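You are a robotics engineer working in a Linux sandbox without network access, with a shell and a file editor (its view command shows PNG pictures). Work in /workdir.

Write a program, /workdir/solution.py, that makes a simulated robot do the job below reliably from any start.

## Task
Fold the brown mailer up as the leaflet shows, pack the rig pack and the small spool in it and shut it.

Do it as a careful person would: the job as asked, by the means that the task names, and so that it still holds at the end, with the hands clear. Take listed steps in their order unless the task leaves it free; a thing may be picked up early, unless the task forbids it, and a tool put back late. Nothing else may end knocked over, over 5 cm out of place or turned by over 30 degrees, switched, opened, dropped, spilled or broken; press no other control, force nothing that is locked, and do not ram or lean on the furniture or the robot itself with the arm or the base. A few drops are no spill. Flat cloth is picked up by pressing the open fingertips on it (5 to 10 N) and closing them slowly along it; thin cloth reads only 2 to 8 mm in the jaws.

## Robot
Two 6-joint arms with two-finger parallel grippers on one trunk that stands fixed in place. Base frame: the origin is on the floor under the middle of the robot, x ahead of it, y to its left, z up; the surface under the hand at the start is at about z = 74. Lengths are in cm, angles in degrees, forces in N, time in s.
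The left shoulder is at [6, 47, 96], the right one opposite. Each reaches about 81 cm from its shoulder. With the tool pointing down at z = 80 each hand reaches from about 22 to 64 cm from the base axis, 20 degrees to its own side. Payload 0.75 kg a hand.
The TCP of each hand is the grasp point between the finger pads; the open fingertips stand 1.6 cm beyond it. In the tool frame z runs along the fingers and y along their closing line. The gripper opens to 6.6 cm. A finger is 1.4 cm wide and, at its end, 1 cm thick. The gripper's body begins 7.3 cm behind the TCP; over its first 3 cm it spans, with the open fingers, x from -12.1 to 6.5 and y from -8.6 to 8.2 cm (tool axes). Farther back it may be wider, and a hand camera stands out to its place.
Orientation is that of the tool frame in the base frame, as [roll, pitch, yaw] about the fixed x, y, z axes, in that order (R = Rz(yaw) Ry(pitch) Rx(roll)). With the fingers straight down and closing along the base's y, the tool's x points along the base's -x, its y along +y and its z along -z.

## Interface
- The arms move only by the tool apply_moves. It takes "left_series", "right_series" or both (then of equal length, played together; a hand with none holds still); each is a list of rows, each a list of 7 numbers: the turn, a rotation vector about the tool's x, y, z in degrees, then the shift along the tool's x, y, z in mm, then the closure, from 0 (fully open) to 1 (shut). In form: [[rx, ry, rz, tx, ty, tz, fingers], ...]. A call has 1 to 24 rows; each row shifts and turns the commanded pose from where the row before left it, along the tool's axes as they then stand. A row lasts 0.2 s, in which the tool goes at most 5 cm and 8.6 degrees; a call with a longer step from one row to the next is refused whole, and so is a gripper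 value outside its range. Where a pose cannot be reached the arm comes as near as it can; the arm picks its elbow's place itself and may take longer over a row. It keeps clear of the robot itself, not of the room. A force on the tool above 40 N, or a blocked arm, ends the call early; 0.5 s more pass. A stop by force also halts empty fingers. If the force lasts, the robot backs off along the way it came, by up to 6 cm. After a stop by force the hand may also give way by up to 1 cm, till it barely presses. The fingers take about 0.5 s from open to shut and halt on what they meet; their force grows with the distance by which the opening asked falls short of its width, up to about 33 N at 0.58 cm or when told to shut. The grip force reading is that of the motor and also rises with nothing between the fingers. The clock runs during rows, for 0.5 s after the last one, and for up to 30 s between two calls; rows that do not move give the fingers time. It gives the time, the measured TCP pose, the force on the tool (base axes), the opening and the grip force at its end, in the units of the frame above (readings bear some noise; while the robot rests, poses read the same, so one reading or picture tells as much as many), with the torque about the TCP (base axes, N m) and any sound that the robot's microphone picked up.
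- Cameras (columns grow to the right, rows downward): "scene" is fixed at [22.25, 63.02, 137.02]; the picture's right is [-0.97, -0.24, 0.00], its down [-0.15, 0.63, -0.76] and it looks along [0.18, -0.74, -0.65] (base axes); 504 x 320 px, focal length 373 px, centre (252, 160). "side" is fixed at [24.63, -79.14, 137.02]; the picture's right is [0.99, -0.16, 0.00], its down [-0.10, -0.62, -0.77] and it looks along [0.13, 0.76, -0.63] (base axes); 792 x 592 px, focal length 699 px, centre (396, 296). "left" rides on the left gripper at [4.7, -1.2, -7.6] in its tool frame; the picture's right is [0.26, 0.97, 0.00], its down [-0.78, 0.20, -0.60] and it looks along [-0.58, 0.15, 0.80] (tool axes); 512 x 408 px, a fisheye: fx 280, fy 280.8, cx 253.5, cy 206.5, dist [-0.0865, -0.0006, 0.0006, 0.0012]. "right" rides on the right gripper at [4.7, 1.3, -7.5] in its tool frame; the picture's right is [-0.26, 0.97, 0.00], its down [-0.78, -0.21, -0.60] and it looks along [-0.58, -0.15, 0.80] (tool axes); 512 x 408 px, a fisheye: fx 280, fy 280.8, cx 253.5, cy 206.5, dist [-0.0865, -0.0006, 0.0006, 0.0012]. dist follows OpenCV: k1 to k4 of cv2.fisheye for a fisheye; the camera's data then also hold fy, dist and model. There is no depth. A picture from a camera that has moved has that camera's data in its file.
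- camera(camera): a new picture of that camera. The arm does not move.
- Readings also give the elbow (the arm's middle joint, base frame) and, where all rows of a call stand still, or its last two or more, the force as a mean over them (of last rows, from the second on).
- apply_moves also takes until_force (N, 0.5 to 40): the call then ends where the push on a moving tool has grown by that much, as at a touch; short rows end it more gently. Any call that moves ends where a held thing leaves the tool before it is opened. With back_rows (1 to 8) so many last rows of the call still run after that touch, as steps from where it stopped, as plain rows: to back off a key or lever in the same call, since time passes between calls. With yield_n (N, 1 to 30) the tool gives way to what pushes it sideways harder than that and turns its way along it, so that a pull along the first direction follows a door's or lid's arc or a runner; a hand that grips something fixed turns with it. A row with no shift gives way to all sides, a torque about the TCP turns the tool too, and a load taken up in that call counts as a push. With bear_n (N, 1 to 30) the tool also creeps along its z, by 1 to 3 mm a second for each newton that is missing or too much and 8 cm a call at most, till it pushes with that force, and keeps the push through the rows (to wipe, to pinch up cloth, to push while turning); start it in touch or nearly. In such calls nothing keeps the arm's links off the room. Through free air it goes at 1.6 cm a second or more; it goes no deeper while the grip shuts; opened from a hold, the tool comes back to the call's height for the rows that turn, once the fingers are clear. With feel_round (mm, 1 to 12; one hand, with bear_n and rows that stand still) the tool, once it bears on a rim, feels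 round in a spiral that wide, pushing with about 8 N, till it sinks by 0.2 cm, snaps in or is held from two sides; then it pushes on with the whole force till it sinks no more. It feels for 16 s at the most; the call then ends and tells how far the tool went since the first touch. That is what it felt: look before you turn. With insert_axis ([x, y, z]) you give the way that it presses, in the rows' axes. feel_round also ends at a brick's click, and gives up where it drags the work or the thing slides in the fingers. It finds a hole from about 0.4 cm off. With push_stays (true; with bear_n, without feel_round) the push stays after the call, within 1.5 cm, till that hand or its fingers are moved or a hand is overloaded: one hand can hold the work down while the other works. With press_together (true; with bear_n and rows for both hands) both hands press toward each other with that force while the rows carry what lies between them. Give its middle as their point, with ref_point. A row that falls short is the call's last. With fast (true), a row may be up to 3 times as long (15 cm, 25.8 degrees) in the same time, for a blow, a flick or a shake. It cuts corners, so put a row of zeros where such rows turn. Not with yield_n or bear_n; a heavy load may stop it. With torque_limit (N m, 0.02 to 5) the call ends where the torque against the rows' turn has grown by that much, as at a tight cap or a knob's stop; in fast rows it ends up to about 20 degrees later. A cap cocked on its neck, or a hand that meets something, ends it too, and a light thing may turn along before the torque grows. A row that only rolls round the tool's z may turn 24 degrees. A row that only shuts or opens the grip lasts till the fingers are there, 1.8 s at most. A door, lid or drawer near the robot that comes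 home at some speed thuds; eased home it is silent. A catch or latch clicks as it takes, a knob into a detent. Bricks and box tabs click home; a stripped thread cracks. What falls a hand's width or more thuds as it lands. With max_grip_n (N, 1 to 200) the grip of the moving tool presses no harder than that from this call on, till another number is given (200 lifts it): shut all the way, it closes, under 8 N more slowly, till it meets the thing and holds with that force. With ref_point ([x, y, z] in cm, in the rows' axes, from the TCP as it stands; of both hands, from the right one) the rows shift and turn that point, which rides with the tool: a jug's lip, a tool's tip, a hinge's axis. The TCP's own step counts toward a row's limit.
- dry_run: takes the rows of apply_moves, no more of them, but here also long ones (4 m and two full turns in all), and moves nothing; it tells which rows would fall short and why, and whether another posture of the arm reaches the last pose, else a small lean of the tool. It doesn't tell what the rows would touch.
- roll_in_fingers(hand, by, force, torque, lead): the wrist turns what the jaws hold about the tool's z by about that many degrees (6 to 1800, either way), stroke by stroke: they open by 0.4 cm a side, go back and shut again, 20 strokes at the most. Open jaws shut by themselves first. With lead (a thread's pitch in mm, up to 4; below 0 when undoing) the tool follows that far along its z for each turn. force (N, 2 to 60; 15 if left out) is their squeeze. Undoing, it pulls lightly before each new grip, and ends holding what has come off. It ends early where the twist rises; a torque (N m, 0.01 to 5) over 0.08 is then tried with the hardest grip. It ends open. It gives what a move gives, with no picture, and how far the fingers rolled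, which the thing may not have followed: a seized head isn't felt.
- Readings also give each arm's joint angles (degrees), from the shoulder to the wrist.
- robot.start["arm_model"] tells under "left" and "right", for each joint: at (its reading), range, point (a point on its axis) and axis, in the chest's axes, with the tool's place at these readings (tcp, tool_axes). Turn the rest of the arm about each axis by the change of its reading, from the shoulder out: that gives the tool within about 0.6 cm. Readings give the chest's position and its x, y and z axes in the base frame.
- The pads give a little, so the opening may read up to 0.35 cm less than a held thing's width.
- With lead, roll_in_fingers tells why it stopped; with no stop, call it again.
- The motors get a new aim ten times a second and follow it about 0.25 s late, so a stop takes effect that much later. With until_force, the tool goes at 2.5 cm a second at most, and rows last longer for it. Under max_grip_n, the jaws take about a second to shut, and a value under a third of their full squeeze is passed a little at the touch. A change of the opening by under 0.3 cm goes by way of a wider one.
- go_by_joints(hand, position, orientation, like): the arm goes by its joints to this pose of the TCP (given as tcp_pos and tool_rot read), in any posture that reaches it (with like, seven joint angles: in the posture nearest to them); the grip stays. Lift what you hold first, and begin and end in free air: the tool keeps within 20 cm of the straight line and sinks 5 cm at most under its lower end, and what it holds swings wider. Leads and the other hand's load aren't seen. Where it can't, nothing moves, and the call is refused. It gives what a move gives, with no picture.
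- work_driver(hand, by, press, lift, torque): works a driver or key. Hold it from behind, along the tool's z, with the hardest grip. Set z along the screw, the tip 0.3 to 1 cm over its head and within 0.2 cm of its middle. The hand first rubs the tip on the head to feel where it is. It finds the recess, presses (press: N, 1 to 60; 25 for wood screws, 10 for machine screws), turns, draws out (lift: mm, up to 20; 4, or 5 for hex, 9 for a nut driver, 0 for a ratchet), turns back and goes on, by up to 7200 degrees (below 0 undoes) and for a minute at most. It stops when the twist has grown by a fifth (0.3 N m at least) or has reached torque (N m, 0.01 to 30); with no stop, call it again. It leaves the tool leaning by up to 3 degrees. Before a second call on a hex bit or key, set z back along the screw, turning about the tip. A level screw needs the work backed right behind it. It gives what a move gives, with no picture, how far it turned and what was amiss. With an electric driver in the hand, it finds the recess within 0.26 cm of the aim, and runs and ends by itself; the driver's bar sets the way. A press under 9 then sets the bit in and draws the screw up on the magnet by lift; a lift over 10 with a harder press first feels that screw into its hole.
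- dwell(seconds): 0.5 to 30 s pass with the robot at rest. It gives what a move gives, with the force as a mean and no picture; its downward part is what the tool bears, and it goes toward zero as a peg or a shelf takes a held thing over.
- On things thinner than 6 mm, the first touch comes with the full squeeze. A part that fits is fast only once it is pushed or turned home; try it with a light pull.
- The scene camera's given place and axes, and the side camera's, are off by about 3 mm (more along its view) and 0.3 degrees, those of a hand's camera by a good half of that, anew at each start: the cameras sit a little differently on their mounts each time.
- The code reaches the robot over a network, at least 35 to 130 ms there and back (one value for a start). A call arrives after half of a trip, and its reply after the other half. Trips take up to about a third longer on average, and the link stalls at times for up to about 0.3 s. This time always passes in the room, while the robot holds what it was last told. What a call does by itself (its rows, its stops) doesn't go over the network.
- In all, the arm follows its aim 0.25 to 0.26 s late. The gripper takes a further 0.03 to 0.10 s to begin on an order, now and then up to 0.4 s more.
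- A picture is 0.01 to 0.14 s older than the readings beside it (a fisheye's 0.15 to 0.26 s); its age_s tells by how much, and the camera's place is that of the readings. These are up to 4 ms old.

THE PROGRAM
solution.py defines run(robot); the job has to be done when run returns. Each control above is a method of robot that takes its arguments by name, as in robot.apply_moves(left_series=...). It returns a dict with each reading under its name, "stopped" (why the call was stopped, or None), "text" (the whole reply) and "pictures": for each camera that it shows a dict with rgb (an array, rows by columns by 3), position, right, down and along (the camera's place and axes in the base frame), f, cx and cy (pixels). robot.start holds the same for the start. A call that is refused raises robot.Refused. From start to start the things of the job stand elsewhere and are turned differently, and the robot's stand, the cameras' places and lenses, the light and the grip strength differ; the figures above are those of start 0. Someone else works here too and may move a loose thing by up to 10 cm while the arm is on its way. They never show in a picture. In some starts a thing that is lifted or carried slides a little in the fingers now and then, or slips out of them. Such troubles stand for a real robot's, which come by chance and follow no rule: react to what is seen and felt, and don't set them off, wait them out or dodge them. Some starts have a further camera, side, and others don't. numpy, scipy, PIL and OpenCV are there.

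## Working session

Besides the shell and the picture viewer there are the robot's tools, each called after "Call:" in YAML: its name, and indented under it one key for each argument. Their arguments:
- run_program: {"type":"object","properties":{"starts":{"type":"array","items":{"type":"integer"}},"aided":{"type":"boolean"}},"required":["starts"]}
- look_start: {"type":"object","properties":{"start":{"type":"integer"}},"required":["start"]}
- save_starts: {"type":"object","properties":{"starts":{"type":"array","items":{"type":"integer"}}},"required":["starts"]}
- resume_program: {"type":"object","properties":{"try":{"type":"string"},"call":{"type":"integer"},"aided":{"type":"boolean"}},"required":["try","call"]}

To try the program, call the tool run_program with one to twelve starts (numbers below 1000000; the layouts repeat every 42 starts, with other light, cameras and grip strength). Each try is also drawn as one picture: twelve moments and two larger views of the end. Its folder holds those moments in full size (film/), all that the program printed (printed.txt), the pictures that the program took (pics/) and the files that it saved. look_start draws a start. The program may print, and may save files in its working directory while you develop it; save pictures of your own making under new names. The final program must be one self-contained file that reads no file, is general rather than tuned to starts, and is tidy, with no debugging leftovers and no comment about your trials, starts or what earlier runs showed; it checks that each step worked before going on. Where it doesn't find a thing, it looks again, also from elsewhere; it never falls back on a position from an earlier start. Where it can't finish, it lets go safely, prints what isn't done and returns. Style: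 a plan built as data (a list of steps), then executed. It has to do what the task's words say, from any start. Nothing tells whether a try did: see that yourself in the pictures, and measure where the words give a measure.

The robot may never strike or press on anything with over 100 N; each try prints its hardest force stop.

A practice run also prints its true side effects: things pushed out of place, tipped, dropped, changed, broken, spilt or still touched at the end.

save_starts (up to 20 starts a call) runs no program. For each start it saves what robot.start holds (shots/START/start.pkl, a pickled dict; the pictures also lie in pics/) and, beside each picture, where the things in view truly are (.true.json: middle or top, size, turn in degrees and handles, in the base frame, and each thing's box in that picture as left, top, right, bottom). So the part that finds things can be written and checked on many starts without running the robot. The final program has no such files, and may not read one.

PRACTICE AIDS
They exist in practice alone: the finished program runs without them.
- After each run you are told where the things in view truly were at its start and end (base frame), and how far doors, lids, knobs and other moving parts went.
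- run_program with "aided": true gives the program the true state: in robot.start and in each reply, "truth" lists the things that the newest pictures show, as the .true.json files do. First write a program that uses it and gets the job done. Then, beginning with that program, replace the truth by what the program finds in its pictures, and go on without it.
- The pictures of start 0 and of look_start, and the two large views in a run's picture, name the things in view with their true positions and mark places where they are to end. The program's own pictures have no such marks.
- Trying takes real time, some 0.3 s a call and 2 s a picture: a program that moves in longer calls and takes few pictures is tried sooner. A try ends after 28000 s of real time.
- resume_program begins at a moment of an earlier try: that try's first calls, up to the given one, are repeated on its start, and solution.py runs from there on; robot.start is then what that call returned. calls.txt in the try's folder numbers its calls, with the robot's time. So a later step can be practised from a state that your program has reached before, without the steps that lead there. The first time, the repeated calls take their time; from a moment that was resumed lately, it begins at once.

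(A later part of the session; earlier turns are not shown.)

```bash
cd /workdir && sed -n 400,760p parts/5_job.py
```

```text
        self.go(self.right, *ways)
        self.grips[self.right] = Grip('flap', None, 0)
        self.rig.bear(self.right, 20)
        self.push(self.left, 'front', lambda *key: front_ways(self.box, 6.8, *key, 157, 88), ranked((19, 14, 9, 4), SPINS, (0, 15), cost=.45), 6, 88,
                  front_earL=-14, front_earR=-14)
        self.park(self.right)

    def raise_back(self):
        """Roll the back wall far over by its ear, then slide the mailer to its next place."""
        self.park(self.right)
        there = self.boxing()

        def route(box):
            up = box.moved([39, np.clip(box.pose[1], 17, 22), -67]).folded(back=95, back_earL=0)
            roll = [up, up.folded(back=136, back_earL=-17), up] if box['back'] < 55 else []
            light = (roll or [box])[-1].folded(back=80, back_earL=0, lift=.7)
            return roll + [light, light.moved(there), light.moved(there).folded(lift=0)]
        keys = [(180 - slope, 2.2) for slope in (22, 28, 36)]
        firsts = [angle - min(self.box['back_earL'] + self.box['back'], 58) for angle in (58, 51, 45)]
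        self.pinch(self.left, 'back_earL', (-10.9, 8.6), keys, route, firsts, .7)
        states = route(self.box)
        self.maybe(*(dict(back=angle, back_earL=max(44 - angle, 3)) for angle in range(0, 85, 14)))
        if len(states) > 3:
            self.lead(self.left, *states[:2])
            self.wait(5)
        self.lead(self.left, *states[-4:])
        self.let_go(self.left)
        self.box = self.box.folded(back=73, back_earL=5)
        self.look()

    def hold_back(self):
        """The right hand pinches the back wall from its right end, sets it upright and presses it down."""
        keys = [(slope, 6 / cosd(slope)) for slope in (26, 30, 33, 36)]
        self.pinch(self.right, 'back', (7.2, 8.6), keys, lambda box: [box.folded(back=UPRIGHT)], slack=1.5,
                   but=['back_earR', 'lid', 'wingR'], push=16)

    def recline(self):
        """Bend the lid back out of the way. Its wing may catch behind the right hand till that lets go."""
        _, (over, back) = self.begin(self.left, lambda *key: recline_ways(self.box, *key, -84),
                                     product((270, 235), SPINS), ['tuck'])
        self.box = self.box.folded(lid=-78, wingR=38)
        self.maybe(*(dict(lid=lid, wingR=-.4 * lid) for lid in range(-63, 1, 14)))
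        self.grips[self.right].after = dict(lid=-46, wingR=22)
        self.go(self.left, *over)
        self.wait(2)
        self.go(self.left, *back)
        self.look()

    def fold_ear(self, name):
        sign, back = SIDE[name[-1]], name.startswith('back')

        def plan(lean, spin):
            def axes(angle):
                part = np.clip((angle - 15) / 55, 0, 1) if back else 1
                return self.box.tool(90 - sign * (90 + lean[0] * part), 48 + (lean[1] - 48) * part, spin)
            point = (sign * 11.8, 6.6) if back else (sign * 11.7, -6.6)
            return push_ways(self.box, name, point, 156 + 2 * self.attempt, 80, axes, [twin])
        twin = ('front_ear' if back else 'back_ear') + name[-1]
        leans = [(35, 40), (35, 25), (0, 35), (70, 35), (70, 25)] if back else [(15, 38), (30, 38), (0, 38), (35, 27), (60, 30)]
        keys, sagged = ranked(leans, SPINS), dict(front=78) if name == 'front_earL' else {}
        if sign > 0:
            self.present(self.right, plan, keys, [name], self.tipped())
        self.push(self.hand(name[-1]), name, plan, keys, 3, 86, **sagged)

    def right_front(self):
        """Set the front wall upright."""
        self.push(self.left, 'front', lambda spin: front_ways(self.box, -3.5, 4, spin, 0, 97, 82), product(SPINS), 1, 88)

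    def close_left(self):
        """The right hand raises the mailer so that the left gets under the flap and rolls it over."""
        key, (scoop, lift, _, over, roll) = self.begin(self.left, lambda *key: side_ways('L', *key, self.box, self.box, 9),
                                                       product((-.4, -1.1), (180, 0), (8, 0, 14)), side_angles('L'))
        level = self.box.folded(back=UPRIGHT - self.round)
        self.maybe(*side_outcomes('L'))
        self.lead(self.right, level.folded(tip=-5, lift=1.05) if level['outerL'] < 30 else level)
        self.go(self.left, *scoop)
        self.lead(self.right, level, push=16)
        self.go(self.left, *lift, *over, *roll, sliding=True)
        self.latch(self.left, 'L', *key)

    def close_right(self):
        """The right hand raises the flap of the tipped mailer. The left hand sets that down and makes way."""
        left, right = self.left, self.right
        there = self.station(CLOSING, self.box.folded(tip=0, lift=0, **side_angles('R', 90, 90, 90)))
        plan = lambda *key: side_ways('R', *key, self.box, self.box.moved(there).folded(tip=0, lift=0), -10)
        keys = list(product((-.4,), (180, 0), (14, 8, 20, 0, -10)))
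        self.present(right, plan, keys, side_angles('R'), self.tipped())
        key, (scoop, lift, down, over, roll) = self.begin(right, plan, keys, side_angles('R'))
        self.maybe(*side_outcomes('R'))
        self.go(right, *scoop)
        self.go(right, *lift)
        held = [Way(*self.grips[left].pose(way.box)) for way in down]
        self.rig.play({right: right.path(down), left: left.path(held)})
        self.box = over[-1].box
        try:
            self.go(right, *over)
        except Stuck:
            self.go(right, *draw_out_ways(self.box, 'R', *key[:2]))
            raise
        self.let_go(left)
        self.go(left, Way(left.pose(left.want)[0] + 1.5 * EZ - 7 * self.box.R[:, 0]))
        self.go(right, *roll, sliding=True)
        self.latch(right, 'R', *key)

    def latch(self, arm, side, along, spin, lean):
        """Squeeze the double wall and rock the hand, now hard, now lightly, till the tab drops into its slot."""
        box, clicks = self.box, self.rig.clicks
        p, upright = astride(box, side, along, spin, lean)
        self.box = box.folded(**side_outcomes(side)[0], front=87, back=UPRIGHT)
        self.go(arm, Way(p, upright, 0, rows=2), Way(rows=2), sliding=True)
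        for gap, push, tilts in ROCKING:
            self.go(arm, *[Way(p, box.tool(90 + 90 * SIDE[side], tilt, spin, lean), gap, -push * EZ, 3) for tilt in tilts],
                    sliding=True)
            if self.rig.clicks > clicks:
                self.latched.add(side)
                break
        self.go(arm, Way(p, upright, push=NOTHING, rows=2), Way(gap=3, rows=3), Way(p + 7.5 * EZ), sliding=True)
        self.look()

    def latch_again(self, side):
        key = self.over_wall(self.hand(side), side)
        self.maybe(*side_outcomes(side))
        self.latch(self.hand(side), side, *key)

    def seat(self, side):
        """Press a side wall's top strip, so that its tab goes all the way into the base."""
        arm, clicks = self.hand(side), self.rig.clicks
        if self.box['outer' + side] < 75:
            raise Stuck('the side has sprung open')

        def plan(*key):
            p, R = astride(self.box, side, *key, 1.05, 6.15)
            return [[Way(p + 2.5 * EZ, R, 0), Way(p + .5 * EZ), Way(p, push=-(28 + 3 * self.attempt) * EZ, rows=4), Way(rows=3),
                     Way(p + .3 * EZ, push=NOTHING, rows=2), Way(p + 5 * EZ)]]
        _, (ways,) = self.begin(arm, plan, product((-.4,), (180, 0), (8, 14, 0, 20)))
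        self.box = self.box.folded(**side_angles(side, 90, 93, 86))
        self.maybe(*side_outcomes(side)[1:3], *[side_angles(side, 90, 66, 112)] * (side not in self.latched))
        self.go(arm, *ways)
        self.look()
        clicked = side in self.latched or self.rig.clicks > clicks
        if self.box['outer' + side] > 82 and (clicked or self.attempt and self.box['top' + side] > 84):
            self.seated.add(side)
            self.settled.update(side_outcomes(side)[0], **side_angles(side, 90, 91, 88))
        if len(self.seated) == 2:
            self.settled.update(front=87, back=UPRIGHT)

    def over_wall(self, arm, side, *states):
        """Set the open fingers astride a side wall, in a way that allows for these states."""
        def plan(*key):
            p, R = astride(self.box, side, *key)
            return [[Way(p + 7.5 * EZ, R, 3.4), Way(p)],
                    [Way(*astride(state, side, *key), 1, box=state) for state in self.box.toward(*states)[::3]]]
        if states or not self.holds('back'):
            self.park(self.other(arm))
        key, (ways, _) = self.begin(arm, plan, product((-1,), (180, 0), (14, 7, 0, -7)),
                                    [*side_angles(side), 'front_ear' + side, 'back_ear' + side], 3)
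        self.go(arm, *ways)
        return key

    def tipped(self):
        """States with the right end in the air, those that suit the right arm best first."""
        ranked = sorted(product((0, -2, 3), (0, 2, 4, 7), (0, -12, 12), (0, 2, 4)),
                        key=lambda change: length(np.multiply(change, [1, 1, .25, .8])))
        return [self.box.moved(np.add(TIPPED, change[:3])).folded(tip=10, lift=change[3]) for change in ranked]

    def tip_up(self):
        """Raise the mailer's right end by its left wall."""
        key = self.over_wall(self.left, 'L', self.box.folded(tip=10), self.tipped()[0], self.box.moved(CLOSING))
        self.grips[self.left] = Grip('wall', lambda box: astride(box, 'L', *key), 3, 6.5)
        self.go(self.left, Way(gap=0, rows=4))
        self.lead(self.left, self.box.folded(tip=10))

    def spot(self, item):
        """Where an item lies, if a camera sees it now."""
        places = (item.spot(self.eyes.view(name)) for name in ['right'] + self.eyes.fixed)
        return next((place for place in places if place is not None and
                     (item.name in self.fetched or not self.box.contains(place[:3]))), None)

    def find_item(self, item):
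        for lookout in [None] + LOOKOUTS:
            if lookout:
                self.travel(self.right, self.right.posture(np.array(lookout), hand_axes(270, 15, 90)), OPEN)
            place = self.spot(item)
            if place is not None:
                return place
        raise Stuck(f'the {item.name} is not to be seen')

    def pack(self, item):
        self.park(self.left)
        place = self.find_item(item)
        if not self.box.contains(place[:3]):
            self.fetch(item, place)
            place = self.find_item(item)
        if self.box.contains(place[:3]):
            self.packed.add(item.name)

    def fetch(self, item, place):
        """Pick an item up and lay it in the mailer."""
        arm, slot = self.right, item.slot
        plan = lambda *key: pack_ways(self.box, item, place, slot, *key)
        for _ in range(4):
            keys = ranked((20, 28), range(0, 360, 20) if item.round else (place[3], place[3] + 180), (270, 90),
                          (0, 8, -8, 15, -15, 21, -21, 27, -27, 33, -33))
            gate, grasp, *key = self.approach(arm, plan, keys, ['boards'], 1)
            before, place = place, self.spot(item)
            if place is None:
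                raise Stuck(f'the {item.name} is not where it was')
            twist = 0 if item.round else wrap(2 * (place[3] - grasp)) / 2
            if length(place[:2] - before[:2]) < 1.5 and abs(twist) < 10:
                break
        else:
            raise Stuck(f'the {item.name} does not stay in its place')
        key = gate, grasp + twist, *key
        place = self.grasp(item, place, plan(*key)[0][0].R)
        self.fetched.add(item.name)
        self.go(arm, *[replace(way, gap=0) for way in plan(*key)[1]])
        self.look()
        slot -= self.off_middle(item) @ self.box.R[:, 0]
        _, _, enter, leave = plan(*key)
        self.go(arm, *[replace(way, gap=0) for way in enter])
        self.go(arm, *leave)

    def grasp(self, item, place, R):
        """Stop just over an item, shift the open jaws till the hand's camera sees it between them, and take it."""
        arm, trim = self.right, NOTHING
        for _ in range(3):
            self.go(arm, Way(place[:3] - held_middle(R) - 3.2 * R[:, 2] + trim, R, OPEN, step=1.5), free=True)
            seen, tips = item.spot(self.eyes.view('right'), place[2] - THICK / 2), arm.pose(arm.q)[0]
            if seen is not None and length(seen[:2] - place[:2]) > 2:
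                raise Stuck(f'the {item.name} is not where it was')
            place, trim = place if seen is None else seen, (arm.pose(arm.want)[0] - tips) @ R[:, 1] * R[:, 1]
            if abs((place[:3] - tips) @ R[:, 1]) < .17:
                break
        self.go(arm, Way(place[:3] - held_middle(R) + trim, step=1))
        if (arm.pose(arm.q)[0] - arm.pose(arm.want)[0])[2] > .85:
            raise Stuck(f'a finger has come down on the {item.name}')
        self.go(arm, Way(gap=0, rows=4))
        if abs(arm.width - item.width) > .6:
            raise Stuck(f'the hand missed the {item.name}')
        return place

    def off_middle(self, item):
        """How far an item sits from its proper place in the right hand."""
        p, R = self.right.pose(self.right.q)
        middle = p + held_middle(R)
        seen = item.spot(self.eyes.view('right'), middle[2] - THICK / 2)
        return NOTHING if seen is None or length(seen[:3] - middle) > 2.5 else seen[:3] - middle

    def hold_lid(self):
        """The left hand pinches the lid across the flat wing, sets it upright and slides the mailer to its last place."""
        self.park(self.right)
        there = self.station(SHUTTING, self.box.folded(lid=0))
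        route = lambda box: [box.folded(lid=0, wingL=0), box.folded(lid=0, wingL=0).moved(there)]
        keys = [(180 - slope, 7.3 / cosd(slope)) for slope in (4, 10, 18)]
        self.pinch(self.left, 'lid', (-5.3, 17.8), keys, route, slack=3, but=['wingL', 'tuck'])
        self.maybe(dict(lid=-45))
        self.lead(self.left, *route(self.box))
        self.look()

    def hold_down(self):
        """Where that wing is already folded, the left hand presses the left wall down instead."""
        def plan(tilt, spin):
            R = self.box.tool(180, tilt, spin)
            p = self.box.at(-8.2, -3.8, 6.1 + lowest(R))
            return [[Way(p + 2 * EZ - 3 * self.box.R[:, 0], R, 0), Way(p + .8 * EZ), Way(p, push=-16 * EZ, rows=3)]]
        self.park(self.right)
        _, (ways,) = self.begin(self.left, plan, ranked((22, 30, 40), (90, 270, 0, 180)), ['wingL'])
        self.go(self.left, *ways)
        self.grips[self.left] = Grip('strip', None, 0, 5)

    def clasp_lid(self):
        """The right hand folds its wing on to the lid and takes the lid over by it. A lid that has been shut before is bent back."""
        def plan(*key):
            leaning = [on_wing(self.box.folded(lid=lid), 'R', *key, angle) for lid, angle in ((0, 178), (LEAN, 178), (LEAN, 100))]
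            return wing_ways(self.box, 'R', *key, 178)[0], leaning
        arm = self.right
        key, (over, _) = self.begin(arm, plan, ranked((14, 18, 8, 23), (1, -1)), ['wingR', 'lid', 'tuck'])
        self.maybe(wingR=(0, 105))
        self.go(arm, *over, Way(gap=0, rows=3), sliding=True)
        self.go(arm, Way(gap=.4, rows=3), Way(gap=0, rows=3), sliding=True)
        pose = lambda box: attrgetter('p', 'R')(on_wing(box, 'R', *key, 178, 0))
        self.grips[arm] = Grip('wing', pose, after=dict(wingR=102), leave=lambda box: wing_ways(box, 'R', *key, 178)[1])
        if not .45 < arm.width < 1.3:
            raise Stuck('the right wing got away')
        self.box, self.others = self.box.folded(wingR=174), []
        if self.box['lid'] > LEAN:
            self.lead(arm, self.box.folded(lid=-12), bearing=3)
            self.wait(2)
        self.let_go(self.left)
        self.set_lid(self.shutting(2)[0])

    def shutting(self, lid):
        """States in which the lid may be shut, the best first."""
        there = self.station(SHUTTING, self.box.folded(lid=0))
        return [self.box.moved(there + [0, *shift]).folded(lid=lid, **LEVEL) for shift in
                ((0, 0), (0, 5), (2, 0), (2, 5), (0, -4), (0, 10), (-2, 8), (4, 5))]

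    def set_lid(self, state):
        """The right hand takes the mailer to a state by its lid, and keeps it down on the table."""
        self.lead(self.right, state, push=5, bearing=2)
        self.look()

    def fold_wing(self):
        top = 162 + 5 * self.attempt
        self.push(self.left, 'wingL', lambda *key: wing_ways(self.box, 'L', *key, top), product((10, 4, 18), (1, -1)), 3, 93,
                  but=['lid', 'tuck'])

    def curl_tuck(self):
        """The left hand folds the tuck flap and takes the lid over by its corner."""
        plan = lambda *key: (curl_ways(self.box, *key), *shut_ways(self.box, *key))
        move = self.left, plan, ranked((12, 9, 15, 6), (90,), cost=.05), ['tuck', 'lid', 'wingR']
        self.set_lid(self.suited(*move, self.shutting(LEAN)))
        key, (curl, _, _) = self.begin(*move)
        self.maybe(tuck=(0, 66))
        self.go(self.left, *curl, sliding=True)
        self.grips[self.left] = Grip('corner', None, OPEN, 6, dict(tuck=60), key=key)
        self.box = self.box.folded(tuck=108)
        self.let_go(self.right)
        self.look()

    def prop(self):
        """The right hand stands behind the mailer, which would slide away as the corner is squeezed."""
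        plan = lambda *key: prop_ways(self.box, *key)
        room, _, key, _, _ = self.choose(self.right, plan, ranked((0, 1.5, 3, 5), (18, 25), (50, 60, 70), SPINS, cost=.15), ['back'], 1)
        if room > -.4:
            _, (ways,) = self.begin(self.right, plan, [key], ['back'], 1)
            self.go(self.right, *ways)
            self.grips[self.right] = Grip('prop', None, 0, 6)

    def tuck_in(self):
        """The left hand shuts the lid, with the tuck flap inside the front wall."""
        shut, leave = shut_ways(self.box, *self.grips.pop(self.left).key)
        self.maybe(*(dict(lid=lid, tuck=64) for lid in (0, 15, 32, 49)), dict(lid=49, tuck=36), dict(lid=73, tuck=100))
        self.box = self.box.folded(lid=88, tuck=90)
        self.go(self.left, *shut, squeeze=8, sliding=True)
        self.wait(4)
        self.go(self.left, *leave, sliding=True)
        self.park(self.right)
        self.look()

    def press_lid(self):
        def plan(spin):
            p, R = self.box.at(0, -3.3, 6.25), self.box.tool(0, 0, spin)
            return [[Way(p + 6 * EZ, R, 0), Way(p + 2.4 * EZ), Way(p, step=.5), Way(push=-(12 + 5 * self.attempt) * EZ, rows=5),
                     Way(rows=3), Way(p + .4 * EZ, push=NOTHING, rows=2), Way(p + 8 * EZ)]]
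        _, (ways,) = self.begin(self.left, plan, product((0, 90, 180, 270)), ['lid', 'tuck'])
        self.box = self.box.folded(lid=90, tuck=90)
        self.maybe(dict(lid=49, tuck=68), lid=(62, 90))
        self.go(self.left, *ways[:-2])
        self.wait(4)
        self.go(self.left, *ways[-2:])
        self.presses += 1
        self.look()
```

```bash
cd /workdir && cat parts/4_moves.py
```

```text
# ---------------------------------------------------------------- getting there

def ranked(first, *others, cost=.2):
    """Keys, each with the room that it must gain to be taken: the later in the first list, the more."""
    return {(choice, *rest): cost * rank for rank, choice in enumerate(first) for rest in product(*others)}


@dataclass
class Grip:
    """A hold on the mailer, with the hand's pose for any state of it."""
    name: str
    pose: callable
    gap: float = 2.8
    back: float = 7
    after: dict = field(default_factory=dict)       # the angles that hinges spring to when the hold ends
    leave: callable = None                          # the ways by which it ends, where opening the hand won't do
    key: tuple = ()                                 # the variant of the move that made it


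class Hands:
    """Keeps track of the mailer, picks the variant of a move that leaves most room, and gets there."""

    def __init__(self, robot):
        self.rig = Rig(robot)
        self.eyes = Eyes(self.rig)
        self.left, self.right = self.rig.arms['left'], self.rig.arms['right']
        self.go, self.wait = self.rig.go, self.rig.wait
        self.box, self.others, self.table, self.grips = Box((38, 15, -90)), [], None, {}
        self.settled = {}       # the angles of hinges that are fast

    def hand(self, side):
        return self.left if side == 'L' else self.right

    def other(self, arm):
        return self.right if arm is self.left else self.left

    def obstacle(self, arm):
        return cKDTree(hand_points(*arm.pose(arm.want), arm.gap)[::2]), cKDTree(forearm_points(arm, arm.want))

    def room(self, arm, q, way, obstacle, but=()):
        """The least distance from the arm to anything, and to what. Card that cuts the hand counts as less than none."""
        (p, R), box, gap = arm.pose(q), way.box or self.box, way.gap
        hand, whole, forearm = hand_points(p, R, gap, way.touch), hand_points(p, R, gap), forearm_points(arm, q)
        as_read = hand_points(*arm.pose(q, np.zeros(12)), gap) if off_stand(whole) < 4 else whole
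        card = min(box.distance(hand, but), box.distance(whole, set(PANELS) - set(way.shun)) if way.shun else 9)
        apart = min(tree.query(points, distance_upper_bound=14)[0].min() - 1.5 - 3.5 * (i + j)
                    for i, tree in enumerate(obstacle) for j, points in enumerate((hand[::2], forearm)))
        return min((min(card, 3 * card - .8), 'the mailer'), (apart, 'the other arm'),
                   ((hand if way.touch > 2 else whole)[:, 2].min() - TABLE, 'the table'),
                   (min(off_stand(whole), off_stand(as_read)), 'the stand'),
                   (self.table.room(hand if 'boards' in but else whole) if self.table else 9, 'the things around'))

    @staticmethod
    def postures(arm, ways, flip):
        out = [None]
        for way in ways:
            q = arm.posture(way.p, way.R, out[-1])
            if q is None:
                return None
            out.append(flipped(q + arm.errors[:6]) - arm.errors[:6] if flip and len(out) == 1 else q)
        return np.array(out[1:])

    def choose(self, arm, plan, keys, but=(), enough=1.5):
        """The room that the best variant leaves, what limits it, its key, and its first way and posture."""
        obstacle, variants = self.obstacle(self.other(arm)), []
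        for key, cost in keys.items() if isinstance(keys, dict) else product(keys, [0]):
            ways = list(arm.filled(sum(plan(*key), [])))
            for Q in (self.postures(arm, ways, flip) for flip in (False, True)):
                if Q is not None and leeway(Q) > 0:
                    variants.append((min(leeway(Q) / 5, enough), cost + abs(Q[0] - arm.want)[3:].sum() / 2000, key, ways, Q))
        score, best = -99, (-99, 'the joints', None, None, None)
        for bound, cost, key, ways, Q in sorted(variants, key=lambda variant: variant[1] - variant[0]):
            least = bound, 'the joints'
            for way, q in zip(ways, Q):
                if least[0] - cost <= score:
                    break
                least = min(least, self.room(arm, q, way, obstacle, but))
            if least[0] - cost > score:
                score, best = least[0] - cost, (*least, key, ways[0], Q[0])
        return best

    def approach(self, arm, plan, keys, but=(), enough=1.5):
        room, limit, key, way, q = self.choose(arm, plan, keys, but, enough)
        if room < -.4:
            raise Stuck(f'the {arm.name} arm has no room for {limit}')
        self.travel(arm, q, way.gap)
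        return key

    def begin(self, arm, plan, keys, but=(), enough=1.5):
        """Go to the start of a move and look again. Gives its key and its parts, planned from that look."""
        keys = keys if isinstance(keys, dict) else list(keys)
        self.let_go(arm)
        for _ in range(3):
            before, key = self.box, self.approach(arm, plan, keys, but, enough)
            self.look()
            if self.box.apart(before) < 2:
                return key, plan(*key)
        raise Stuck('the mailer does not stay in its place')

    def travel(self, arm, q, gap=None, detours=2):
        """Go to a posture, over the mailer as high as need be."""
        gap = arm.gap if gap is None else gap
        obstacle, routes = self.obstacle(self.other(arm)), []
        room = lambda posture, opening: self.room(arm, posture, Way(gap=opening, touch=-1), obstacle)[0]
        ends = (arm.want, room(arm.want, arm.gap)), (q, room(q, gap))
        flips = min(q[4] * np.sign(arm.want[4]), abs(arm.want[4])) < 15
        wanted = lambda posture: min(2 + 3 * flips, *(there - .3 + abs(posture - end).max() / 10 for end, there in ends))
        for rise in (0, 4, 9, 15, 22, 30):
            stops = [arm.want, arm.higher(arm.want, rise), arm.higher(q, rise), q]
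            legs = [np.linspace(a, b, int(max(abs(b - a) * [2, 2, 2, 1, 1, 1]) / 7) + 2)[1:]
                    for a, b in zip(stops, stops[1:])]
            routes.append((min(room(posture, opening) - wanted(posture)
                               for leg, opening in zip(legs, (arm.gap, max(gap, arm.gap), gap)) for posture in leg), legs))
            if routes[-1][0] >= 0:
                break
        slack, legs = max(routes, key=lambda route: route[0])
        if slack < -1.5 - 3 * flips:
            if not detours:
                raise Stuck(f'the {arm.name} arm finds no free way')
            self.step_aside(arm, lambda posture: room(posture, arm.gap))
            return self.travel(arm, q, gap, detours - 1)
        if (np.vstack(legs)[:, 4] * np.sign(arm.want[4])).min() < 15:
            for leg in legs:
                self.hop(arm, leg[-1])
            legs = [], [q], [q]
        rows = [(posture, opening, NOTHING) for leg, opening in zip(legs, (arm.gap, gap, gap)) for posture in leg]
        self.rig.play({arm: rows}, free=True)
        if arm.adrift:
            self.hop(arm, arm.higher(q, 1))
            self.rig.play({arm: rows[-1:] * 2})

    def step_aside(self, arm, room):
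        """Shift the hand a little, in the direction that has most room."""
        p, R = arm.pose(arm.want)

        def worth(shift):
            Q = [arm.posture(p + part * shift, R, arm.want) for part in (.15, .3, .5, .75, 1)]
            rooms = [-99 if q is None or leeway(q) < 0 else room(q) for q in Q]
            return min(rooms) + .2 * rooms[-1]
        shifts = [7 * unit(heading(azimuth) + up * EZ) for azimuth in range(0, 360, 45) for up in (.2, 1.2)]
        self.go(arm, Way(p + max(shifts + [7 * EZ, -7 * R[:, 2]], key=worth)))

    def hop(self, arm, q, splits=2):
        if abs(q - arm.want).max() < .1:
            return
        try:
            self.rig.jump(arm, q)
        except self.rig.robot.Refused:
            if not splits:
                raise Stuck(f'the {arm.name} arm cannot change its posture') from None
            self.hop(arm, (arm.want + q) / 2, splits - 1)
            self.hop(arm, q, splits - 1)

    def park(self, arm):
        self.let_go(arm)
        q = arm.posture(np.array([41, -MIRROR[arm.name] * 40, 102.]), frame(-EZ, EY))
        if abs(q - arm.want).max() > 1:
            self.travel(arm, q)

    def holds(self, name):
        return any(grip.name == name and .05 < arm.width < 1.6 for arm, grip in self.grips.items())

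    def lead(self, arm, *states, push=None, bearing=0):
        """Take the held mailer through these states, bearing down on the way and with a push at the end."""
        self.go(arm, *[Way(*self.grips[arm].pose(state), push=-bearing * EZ) for state in self.box.toward(*states)],
                *[Way(push=-push * EZ, rows=2)] if push else [])
        self.box = states[-1]

    def suited(self, arm, plan, keys, but, states):
        """The first of the states that the other hand can hold the mailer in and that leaves this one room for a move."""
        holder, best = self.other(arm), (-99, self.box)
        box, want = self.box, holder.want
        for state in states:
            q = holder.posture(*self.grips[holder].pose(state), want)
            room = -99 if q is None else min(leeway(q) / 5, self.table.room_to_lie(state.rim()) - .3)
            if room > best[0]:
                self.box, holder.want = state, q
                best = max(best, (min(room, self.choose(arm, plan, keys, but, .8)[0]), state), key=lambda pair: pair[0])
                self.box, holder.want = box, want
            if best[0] > .6:
                break
        return best[1]

    def present(self, arm, *move):
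        """The other hand brings the mailer to such a state."""
        box, state = self.box, self.suited(arm, *move)
        if box.apart(state) + abs(state['lift'] - box['lift']) > 1:
            self.park(arm)
            self.lead(self.other(arm), box.folded(lift=max(state['lift'], box['lift'])), state)

    def let_go(self, arm):
        """Set down and release what the hand holds, and draw it back."""
        if arm not in self.grips:
            return
        grip = self.grips[arm]
        if self.holds(grip.name) and abs(self.box['tip']) > 5:
            self.lead(arm, self.box.folded(**LEVEL))
        del self.grips[arm]
        self.others += [{name: self.box[name]} for name in grip.after] + [{'lid': 2}] * (grip.name == 'wing')
        self.box = self.box.folded(**LEVEL, **grip.after)
        p, R = arm.pose(arm.want)
        ways = grip.leave(self.box) if grip.leave else [Way(gap=grip.gap, rows=3), Way(p - grip.back * R[:, 2])]
        self.go(arm, Way(push=NOTHING, rows=2), *ways, sliding=True)

    def back_off(self, arm):
        """After a move that failed: ease the hand off, open it a little and draw it back."""
        if arm in self.grips:
            return self.let_go(arm)
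        p, R = arm.pose(arm.want)
        if self.box.distance(hand_points(p, R, arm.width)) < (9 if arm.adrift else 2) or p[2] < TABLE + 4:
            gap = min(arm.width + 1.2, OPEN) if arm.width > .15 else 0
            self.go(arm, Way(p + .6 * EZ, push=NOTHING, rows=2), Way(gap=gap, rows=3), sliding=True)
            self.go(arm, Way(p + 7 * unit(EZ - R[:, 2])), sliding=True)

    def cameras_near(self):
        arms = [arm for arm in (self.left, self.right) if length(arm.pose(arm.q)[0] - self.box.at(0, 4, 4)) < 36]
        return self.eyes.fixed + [arm.name for arm in arms]

    def maybe(self, *others, **ranges):
        """Tell the next look what else a move may come to: other sets of angles, or a hinge anywhere in a range."""
        self.others = [*others] + [{name: angle} for name, (low, high) in ranges.items()
                                   for angle in np.arange(low, high + 1, 14)]

    def look(self, odds=3):
        """Fit the mailer to new pictures."""
        box = self.box.folded(**self.settled)
        others = [box.folded(**angles) for angles in self.others if max(abs(box[name] - angles[name]) for name in angles) > 7]
        doubt = {'x': 1, 'y': 1, 'yaw': 3, **{name: 3 for name in HINGES if box[name]},
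                 **{name: 8 for angles in self.others for name in angles},
                 **({'tip': 2, 'rock': 3} if self.holds('wing') else {})}
        self.box, self.others = self.observe([box] + others, doubt, odds), []

    def observe(self, states, doubt, odds):
        views = [self.eyes.view(name) for name in self.cameras_near()]
        found = self.eyes.track(states, views, doubt, [name for name in HINGES if name not in self.settled], odds)
        if not found.likely:
            raise Stuck('the mailer is not where it should be')
        return found.box

    def station(self, ideal, state, hand=np.array([[0, 0, 99]])):
        """The pose nearest to the ideal one at which the mailer, in this state, is clear of everything,
        and the points of a hand that works on it are clear of the stand."""
        rim = state.moved(NOTHING).rim()
        shifts = np.array(list(product(np.arange(-8, 8.1), np.arange(-8, 12.1), np.arange(-20, 21, 4))))
        costs, best = length(shifts * [1, .8, .2]), (np.inf, None)
        for cost, pose in sorted(zip(costs, shifts + ideal), key=lambda pair: pair[0]):
            if cost > best[0]:
                break
            placed = lambda points: points @ turn(EZ * pose[2]).T + [*pose[:2], 0]
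            room = min(self.table.room_to_lie(placed(rim)), off_stand(placed(hand)) + .8)
            best = min(best, (cost + 6 * max(1.5 - room, 0), pose), key=lambda pair: pair[0])
        return best[1]
```

```bash
cd /workdir && cat parts/1_base.py; cat mc.py; cat tools/sub.py
```

```text
"""Folds the brown mailer, packs the rig pack and the small spool in it and shuts it.

The job is the list PLAN at the end of this file. Lengths are in cm, angles in degrees,
forces in N. The mailer's own frame has X along its long side, Y toward the lid and Z up,
with the origin on the table under the middle of its base.
"""
import math
import re
from dataclasses import dataclass, field, replace
from functools import cached_property, partial
from itertools import product
from operator import attrgetter

import cv2
import numpy as np
from scipy import ndimage
from scipy.optimize import least_squares
from scipy.spatial import cKDTree
from scipy.spatial.transform import Rotation

EX, EY, EZ = np.eye(3)
NOTHING = np.zeros(3)
TABLE = 74.0
ROWS = 24       # in one call


class Stuck(Exception):
    """A move could not be made, or did not do what it should."""


# ---------------------------------------------------------------- geometry

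def sind(angle):
    return math.sin(math.radians(angle))


def cosd(angle):
    return math.cos(math.radians(angle))


def wrap(angle):
    return (angle + 180) % 360 - 180


def length(v):
    return np.sqrt(np.square(v).sum(-1))


def unit(v):
    return v / (length(v)[..., None] + 1e-12)


def heading(azimuth):
    return np.array([cosd(azimuth), sind(azimuth), 0])


def turn(vector):
    """The rotation matrix of a rotation vector."""
    angle = math.hypot(*vector) + 1e-12
    x, y, z = (float(part) / angle for part in vector)
    s, c = sind(angle), cosd(angle)
    k = 1 - c
    return np.array([[c + k * x * x, k * x * y - s * z, k * x * z + s * y],
                     [k * x * y + s * z, c + k * y * y, k * y * z - s * x],
                     [k * x * z - s * y, k * y * z + s * x, c + k * z * z]])


def turn_of(R):
    return Rotation.from_matrix(R).as_rotvec(degrees=True)


def cross(a, b):
    return np.array([a[1] * b[2] - a[2] * b[1], a[2] * b[0] - a[0] * b[2], a[0] * b[1] - a[1] * b[0]])


def frame(z, y):
    return np.array([cross(y, z), y, z]).T


def hand_axes(azimuth, tilt, spin, lean=0):
    """Fingers down and closing along spin, then tilted so that the wrist moves toward
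    azimuth; lean turns the hand about its closing line and raises its wide side."""
    return turn(heading(azimuth + 90) * tilt) @ frame(-EZ, heading(spin)) @ turn(-EY * lean)


# ---------------------------------------------------------------- the arms

SHOULDER = {'left': np.array([6., 47, 96]), 'right': np.array([6., -47, 96])}
MIRROR = {'left': -1, 'right': 1}
UPPER_ARM, FOREARM, HAND, TIP, OPEN = np.array([5.955, 0, 30]), 30., 19.97, 1.6, 6.6
TOOL = np.array([[0, 0, 1.], [0, 1, 0], [-1, 0, 0]])
LOWEST = np.array([-175, -104, 2, -175, -105, -175.])
HIGHEST = np.array([175, 70, 178, 175, 126, 175.])
STIFFNESS = np.array([2.6, 4.4, 5.5, .9, 1.7, .5])


def chain(hand, q):
    """The axis of each joint, a point on each axis, and the tool's axes."""
    s = MIRROR[hand]
    waist = turn(EZ * s * q[0])
    fore = waist @ turn(EY * (q[1] + q[2] - 90))
    rolled = fore @ turn(EX * s * q[3])
    R = rolled @ turn(EY * q[4]) @ turn(EX * s * q[5]) @ TOOL
    shoulder = SHOULDER[hand]
    elbow = shoulder + waist @ turn(EY * q[1]) @ UPPER_ARM
    wrist = elbow + FOREARM * fore[:, 0]
    axes = [s * EZ, waist[:, 1], waist[:, 1], s * fore[:, 0], rolled[:, 1], s * R[:, 2]]
    return np.array(axes), np.array([shoulder, shoulder, elbow, wrist, wrist, wrist]), R


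def tool_pose(hand, q):
    _, points, R = chain(hand, q)
    return points[3] + HAND * R[:, 2], R


def flipped(q):
    """The other wrist posture for the same tool pose."""
    return np.array([q[0], q[1], q[2], wrap(q[3] + 180), -q[4], wrap(q[5] + 180)])


def joints_for(hand, p, R, near=None):
    s, upper, crank = MIRROR[hand], math.hypot(*UPPER_ARM), math.atan2(UPPER_ARM[0], UPPER_ARM[2])
    x, y, z = (p - HAND * R[:, 2] - SHOULDER[hand]).tolist()
    far = math.hypot(x, y, z)
    if not 5 < far < upper + FOREARM - .04:
        return None
    waist = math.degrees(math.atan2(y, x))
    rise = math.asin(z / far) + math.acos((upper**2 + far**2 - FOREARM**2) / (2 * upper * far))
    shoulder = 90 - math.degrees(crank + rise)
    elbow = 180 + math.degrees(crank - math.acos((upper**2 + FOREARM**2 - far**2) / (2 * upper * FOREARM)))
    M = (turn((0, 0, waist)) @ turn((0, shoulder + elbow - 90, 0))).T @ R @ TOOL.T
    wrist = s * math.atan2(M[1, 0], -M[2, 0]), math.acos(min(1, max(-1, M[0, 0]))), s * math.atan2(M[0, 1], M[0, 2])
    q = np.array([s * waist, shoulder, elbow, *map(math.degrees, wrist)])
    if near is None:
        return q
    return near + min(wrap(q - near), wrap(flipped(q) - near), key=lambda d: abs(d).sum())


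def leeway(postures):
    """Degrees left to a joint's limit, a stretched elbow or a straight wrist."""
    Q = np.atleast_2d(postures)
    return min((Q - LOWEST).min(), (HIGHEST - Q).min(), Q[:, 2].min() - 18, abs(Q[:, 4]).min() - 10) - 2


@dataclass
class Way:
    """A pose of the fingertips to go through. What is left out stays as it was."""
    p: np.ndarray = None
    R: np.ndarray = None
    gap: float = None
    push: np.ndarray = None
    rows: int = 1
    step: float = 3.
    box: 'Box' = None       # the mailer as it will be by then
    touch: float = 6.5      # so much of the fingers may touch it
    shun: tuple = ()        # but not these panels


class Arm:
    """One arm: what it reads, what it was told, and how it strays from both."""
    DOUBT = np.array([2, 1, 1, 4, 4, 4, .7, .7, .7, .18, .18, .18])

    def __init__(self, name, reply):
        self.name = name
        self.errors = np.zeros(12)          # of the joints, the shoulder's place and the camera's
        self.read(reply)
        self.aim, self.want = self.read_pose, self.q
        self.gap, self.push, self.squeeze = OPEN, NOTHING, 200
        self.adrift = False                 # after a stop the commanded pose is only roughly known
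        self.last_way = np.zeros(6)         # the direction in which each joint last moved
        self.extra_lag, self.samples = np.zeros((2, 6)), np.ones((2, 6))

    def read(self, reply):
        angles = Rotation.from_euler('xyz', reply[self.name + '_tool_rot'], degrees=True)
        self.read_pose = np.array(reply[self.name + '_tcp_pos']), angles.as_matrix()
        self.width = reply[self.name + '_grip_width']
        self.force = np.array(reply[self.name + '_ft_force'])
        self.q = np.delete(reply[self.name + '_joint angles'], 2)
        finer = joints_for(self.name, *self.read_pose, self.q)
        if finer is not None and abs(finer - self.q).max() < .3:
            self.q = finer

    def pose(self, q, errors=None):
        """The true fingertip place and tool axes at the read joint angles q."""
        errors = self.errors if errors is None else errors
        p, R = tool_pose(self.name, q + errors[:6])
        return p + errors[6:9] + TIP * R[:, 2], R

    def posture(self, p, R, near=None):
        near = None if near is None else near + self.errors[:6]
        q = joints_for(self.name, p - self.errors[6:9] - TIP * R[:, 2], R, near)
        return None if q is None else q - self.errors[:6]

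    def higher(self, q, rise):
        """The same wrist angles with the wrist higher, drawn in where the arm would be stretched."""
        _, points, R = chain(self.name, q)
        wrist = points[3] - points[0]
        if rise == 0 or wrist[2] > 34:
            return q
        wrist[2] = min(wrist[2] + rise, 34)
        wrist[:2] *= min(1, np.sqrt(57**2 - wrist[2]**2) / length(wrist[:2]))
        return np.r_[joints_for(self.name, wrist + points[0] + HAND * R[:, 2], R)[:3], q[3:]]

    def filled(self, ways):
        last = Way(*self.pose(self.want), self.gap, self.push)
        for way in ways:
            kept = {key: getattr(last, key) for key in ('p', 'R', 'gap', 'push') if getattr(way, key) is None}
            last = replace(way, **kept)
            yield last

    def path(self, ways, swing=6.):
        """Rows of (joint angles, opening, push) along straight lines through the ways."""
        (p, R), q, push, rows = self.pose(self.want), self.want, self.push, []
        for way in self.filled(ways):
            vector = turn_of(R.T @ way.R)
            n = int(np.ceil(max(way.rows, length(way.p - p) / way.step, length(vector) / swing) - 1e-6))
            for part in np.arange(1, n + 1) / n:
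                q = self.posture(p + (way.p - p) * part, R @ turn(vector * part), q)
                if q is None or (q < LOWEST + 1).any() or (q > HIGHEST - 1).any():
                    raise Stuck(f'the {self.name} arm does not reach')
                rows.append((q, way.gap, push + (way.push - push) * part))
            p, R, push = way.p, way.R, way.push
        return rows

    def commands(self, path):
        """Joint commands that make up for the soft joints' sag and friction and give the push."""
        at, way, out = self.q, self.last_way, []
        for q, _, push in path:
            moves = abs(q - at) > .08
            way, at = np.where(moves, np.sign(q - at), way), np.where(moves, q, at)
            axes, points, R = chain(self.name, q)
            torque = lambda place, force: (axes * np.cross(place - points, force)).sum(1) / 100
            masses = [(1, .79, points[1] + .69 * (points[2] - points[1])),
                      (2, .74, points[2] + .62 * (points[3] - points[2])), (5, .75, points[3] + R @ [-.5, 0, 8.5])]
            weight = sum(torque(place, -9.81 * kg * EZ) * (np.arange(6) <= link) for link, kg, place in masses)
            sag = np.array([0, .15, .35, 0, 0, 0]) + weight * [0, .17, 0, .7, .5, 0]
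            friction = np.array([.17, .55 + .08 * abs(weight[1]), .45, .22, .22, .22])
            lead = way * max(0, 1 - length(push) / 8)
            lag = sag - lead * friction + self.extra_lag[0] * (1 + lead) / 2 + self.extra_lag[1] * (1 - lead) / 2
            out.append((q - lag + torque(points[3] + HAND * R[:, 2], push) / STIFFNESS, way))
        return out

    def learn(self, before):
        """After a move through free air: note how far each joint stayed behind."""
        miss = self.q - self.want
        for j in np.flatnonzero(((self.want - before) * self.last_way > .4) & (abs(miss) < 2)):
            side = int(self.last_way[j] < 0)
            self.samples[side, j] += 1
            self.extra_lag[side, j] += miss[j] * max(.25, 1 / self.samples[side, j])


class Rig:
    """Turns paths into calls of the robot."""

    def __init__(self, robot):
        self.robot = robot
        self.arms = {name: Arm(name, robot.start) for name in SHOULDER}
        self.clicks = 0

    def listen(self, reply):
        self.clicks += len(re.findall('heard.*click', reply['text']))
        return reply

    def take(self, reply):
        for arm in self.arms.values():
            arm.read(reply)
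        return self.listen(reply)

    def picture(self, camera):
        return self.listen(self.robot.camera(camera=camera))['pictures'][camera]

    def wait(self, seconds):
        self.take(self.robot.dwell(seconds=seconds))

    def jump(self, arm, q):
        """Go by the joints; this also makes the commanded pose known again after a stop."""
        p, R = tool_pose(arm.name, q)
        angles = Rotation.from_matrix(R).as_euler('xyz', degrees=True)
        reply = self.take(self.robot.go_by_joints(hand=arm.name, position=p.tolist(), orientation=angles.tolist(),
                                                  like=np.insert(q, 2, 0).tolist()))
        arm.aim, arm.want, arm.last_way, arm.push, arm.adrift = (p, R), q, np.zeros(6), NOTHING, False
        if reply['stopped'] or abs(arm.q - q).max() > 12:
            self.give_up(reply['stopped'] or 'the arm took another posture')

    def give_up(self, why):
        for arm in self.arms.values():
            arm.aim, arm.want, arm.push, arm.adrift = arm.read_pose, arm.q, NOTHING, True
        raise Stuck(why)

    def play(self, paths, squeeze=200, free=False, sliding=False):
        """Play the arms' paths together. With sliding, card may slip from between the fingers."""
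        count = max(map(len, paths.values()))
        paths = {arm: path + path[-1:] * (count - len(path)) for arm, path in paths.items()}
        commands = {arm: arm.commands(path) for arm, path in paths.items()}
        rows, marks = self.rows(paths, commands)
        for first in range(0, len(marks), ROWS):
            series = {arm.name + '_series': rows[arm][first:first + ROWS] for arm in paths}
            limit = {'max_grip_n': squeeze} if any(arm.squeeze != squeeze for arm in paths) else {}
            reply = self.take(self.robot.apply_moves(**series, **limit))
            stopped = reply['stopped'] or ('out of reach' in reply['text'] and 'a row fell short')
            row = re.search(r'row (\d+)', reply['text']) if stopped else None
            i, aims = marks[min(first + (int(row[1]) if row else ROWS), len(marks)) - 1]
            slid = stopped and sliding and 'left the tool' in stopped
            for arm, path in paths.items():
                arm.squeeze = squeeze
                if slid:
                    self.jump(arm, commands[arm][i][0])
                else:
                    arm.aim = aims[arm]
                (arm.want, arm.gap, arm.push), arm.last_way = path[i], commands[arm][i][1]
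            if slid:
                eased = {arm: [(arm.want, arm.gap + .3, arm.push)] + path[i + 1:] for arm, path in paths.items()}
                return self.play(eased, squeeze, free, sliding)
            if stopped:
                self.give_up(stopped)
        for arm, path in paths.items() if free else ():
            arm.adrift |= length(arm.pose(arm.q)[0] - arm.pose(arm.want)[0]) > 1.3
            if count > 4 and not arm.adrift:
                arm.learn(path[-4][0])

    @staticmethod
    def rows(paths, commands):
        """The robot's rows, and for each the index in the paths and the commanded poses after it."""
        rows, marks, aims = {arm: [] for arm in paths}, [], {arm: arm.aim for arm in paths}
        for i in range(len(next(iter(paths.values())))):
            goals = {arm: tool_pose(arm.name, commands[arm][i][0]) for arm in paths}
            size = max(max(length(p - aims[arm][0]) / 4.9, length(turn_of(aims[arm][1].T @ R)) / 8.5)
                       for arm, (p, R) in goals.items())
            for left in range(int(size) + 1, 0, -1):
                for arm, (p, R) in list(aims.items()):
                    vector, shift = turn_of(R.T @ goals[arm][1]) / left, (goals[arm][0] - p) / left
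                    closure = np.clip(1 - paths[arm][i][1] / OPEN, 0, 1)
                    rows[arm].append(np.r_[vector, R.T @ shift * 10, closure].tolist())
                    aims[arm] = p + shift, R @ turn(vector)
                marks.append((i, dict(aims)))
        return rows, marks

    def go(self, arm, *ways, **how):
        self.play({arm: arm.path(ways)}, **how)

    def bear(self, arm, force):
        """Add what the joints' friction took from a downward push. Gives the push that is now asked."""
        missing = min(force - arm.force[2], 11)
        if missing > 1:
            self.go(arm, Way(push=arm.push - missing * EZ, rows=2))
        return -arm.push[2]


"Monte Carlo dry runs: mc.py SEED FIRST LAST LAYOUTS..."
import sys; sys.path.insert(0,'/workdir')
from fake import *
tables=pickle.load(open('/workdir/ck/tables2.pkl','rb')); ERR=pickle.load(open('/workdir/ck/errors.pkl','rb'))
_ap=Job.approach; CH=[]
def approach(s,arm,*a,**k):
    try: return _ap(s,arm,*a,**k)
    finally: CH.append(OUT[-1])
Job.approach=approach
def job(layout,e):
    j=make(layout,tables[layout])
    for n,a in j.rig.arms.items(): a.errors[:]=ERR[e][n]
    j.park(j.right); return j
def report(tag,t,why):
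    low={}
    for k,r,what,key,pose in CH:
        if r<(-.15 if k[:4] in("rais",) else .15): low[k]='%.1f %s'%(r,what[:6])
    print(tag,'%ds'%(time.time()-t),'; '.join(f'{k} {v}' for k,v in low.items()),'=> '+why if why else '',flush=True); CH.clear()
if __name__=='__main__':
    rng=np.random.default_rng(int(sys.argv[1]))
    for s in map(int,sys.argv[2:]):
        e=rng.choice(list(ERR)); j=job(s,e); t=time.time()
        try: why=dry(j)
        except Exception as ex: why=traceback.format_exc()[-300:]
        report(f'{s}/{e}',t,why)
def sub(path, old, new):
    path='/workdir/parts/'+{'1':'1_base','2':'2_model','3':'3_eyes','4':'4_moves','5':'5_job','7':'7_plan'}[str(path)]+'.py' if len(str(path))==1 else path
    s=open(path).read(); assert s.count(old)==1,(s.count(old),old[:70]); open(path,'w').write(s.replace(old,new))
```

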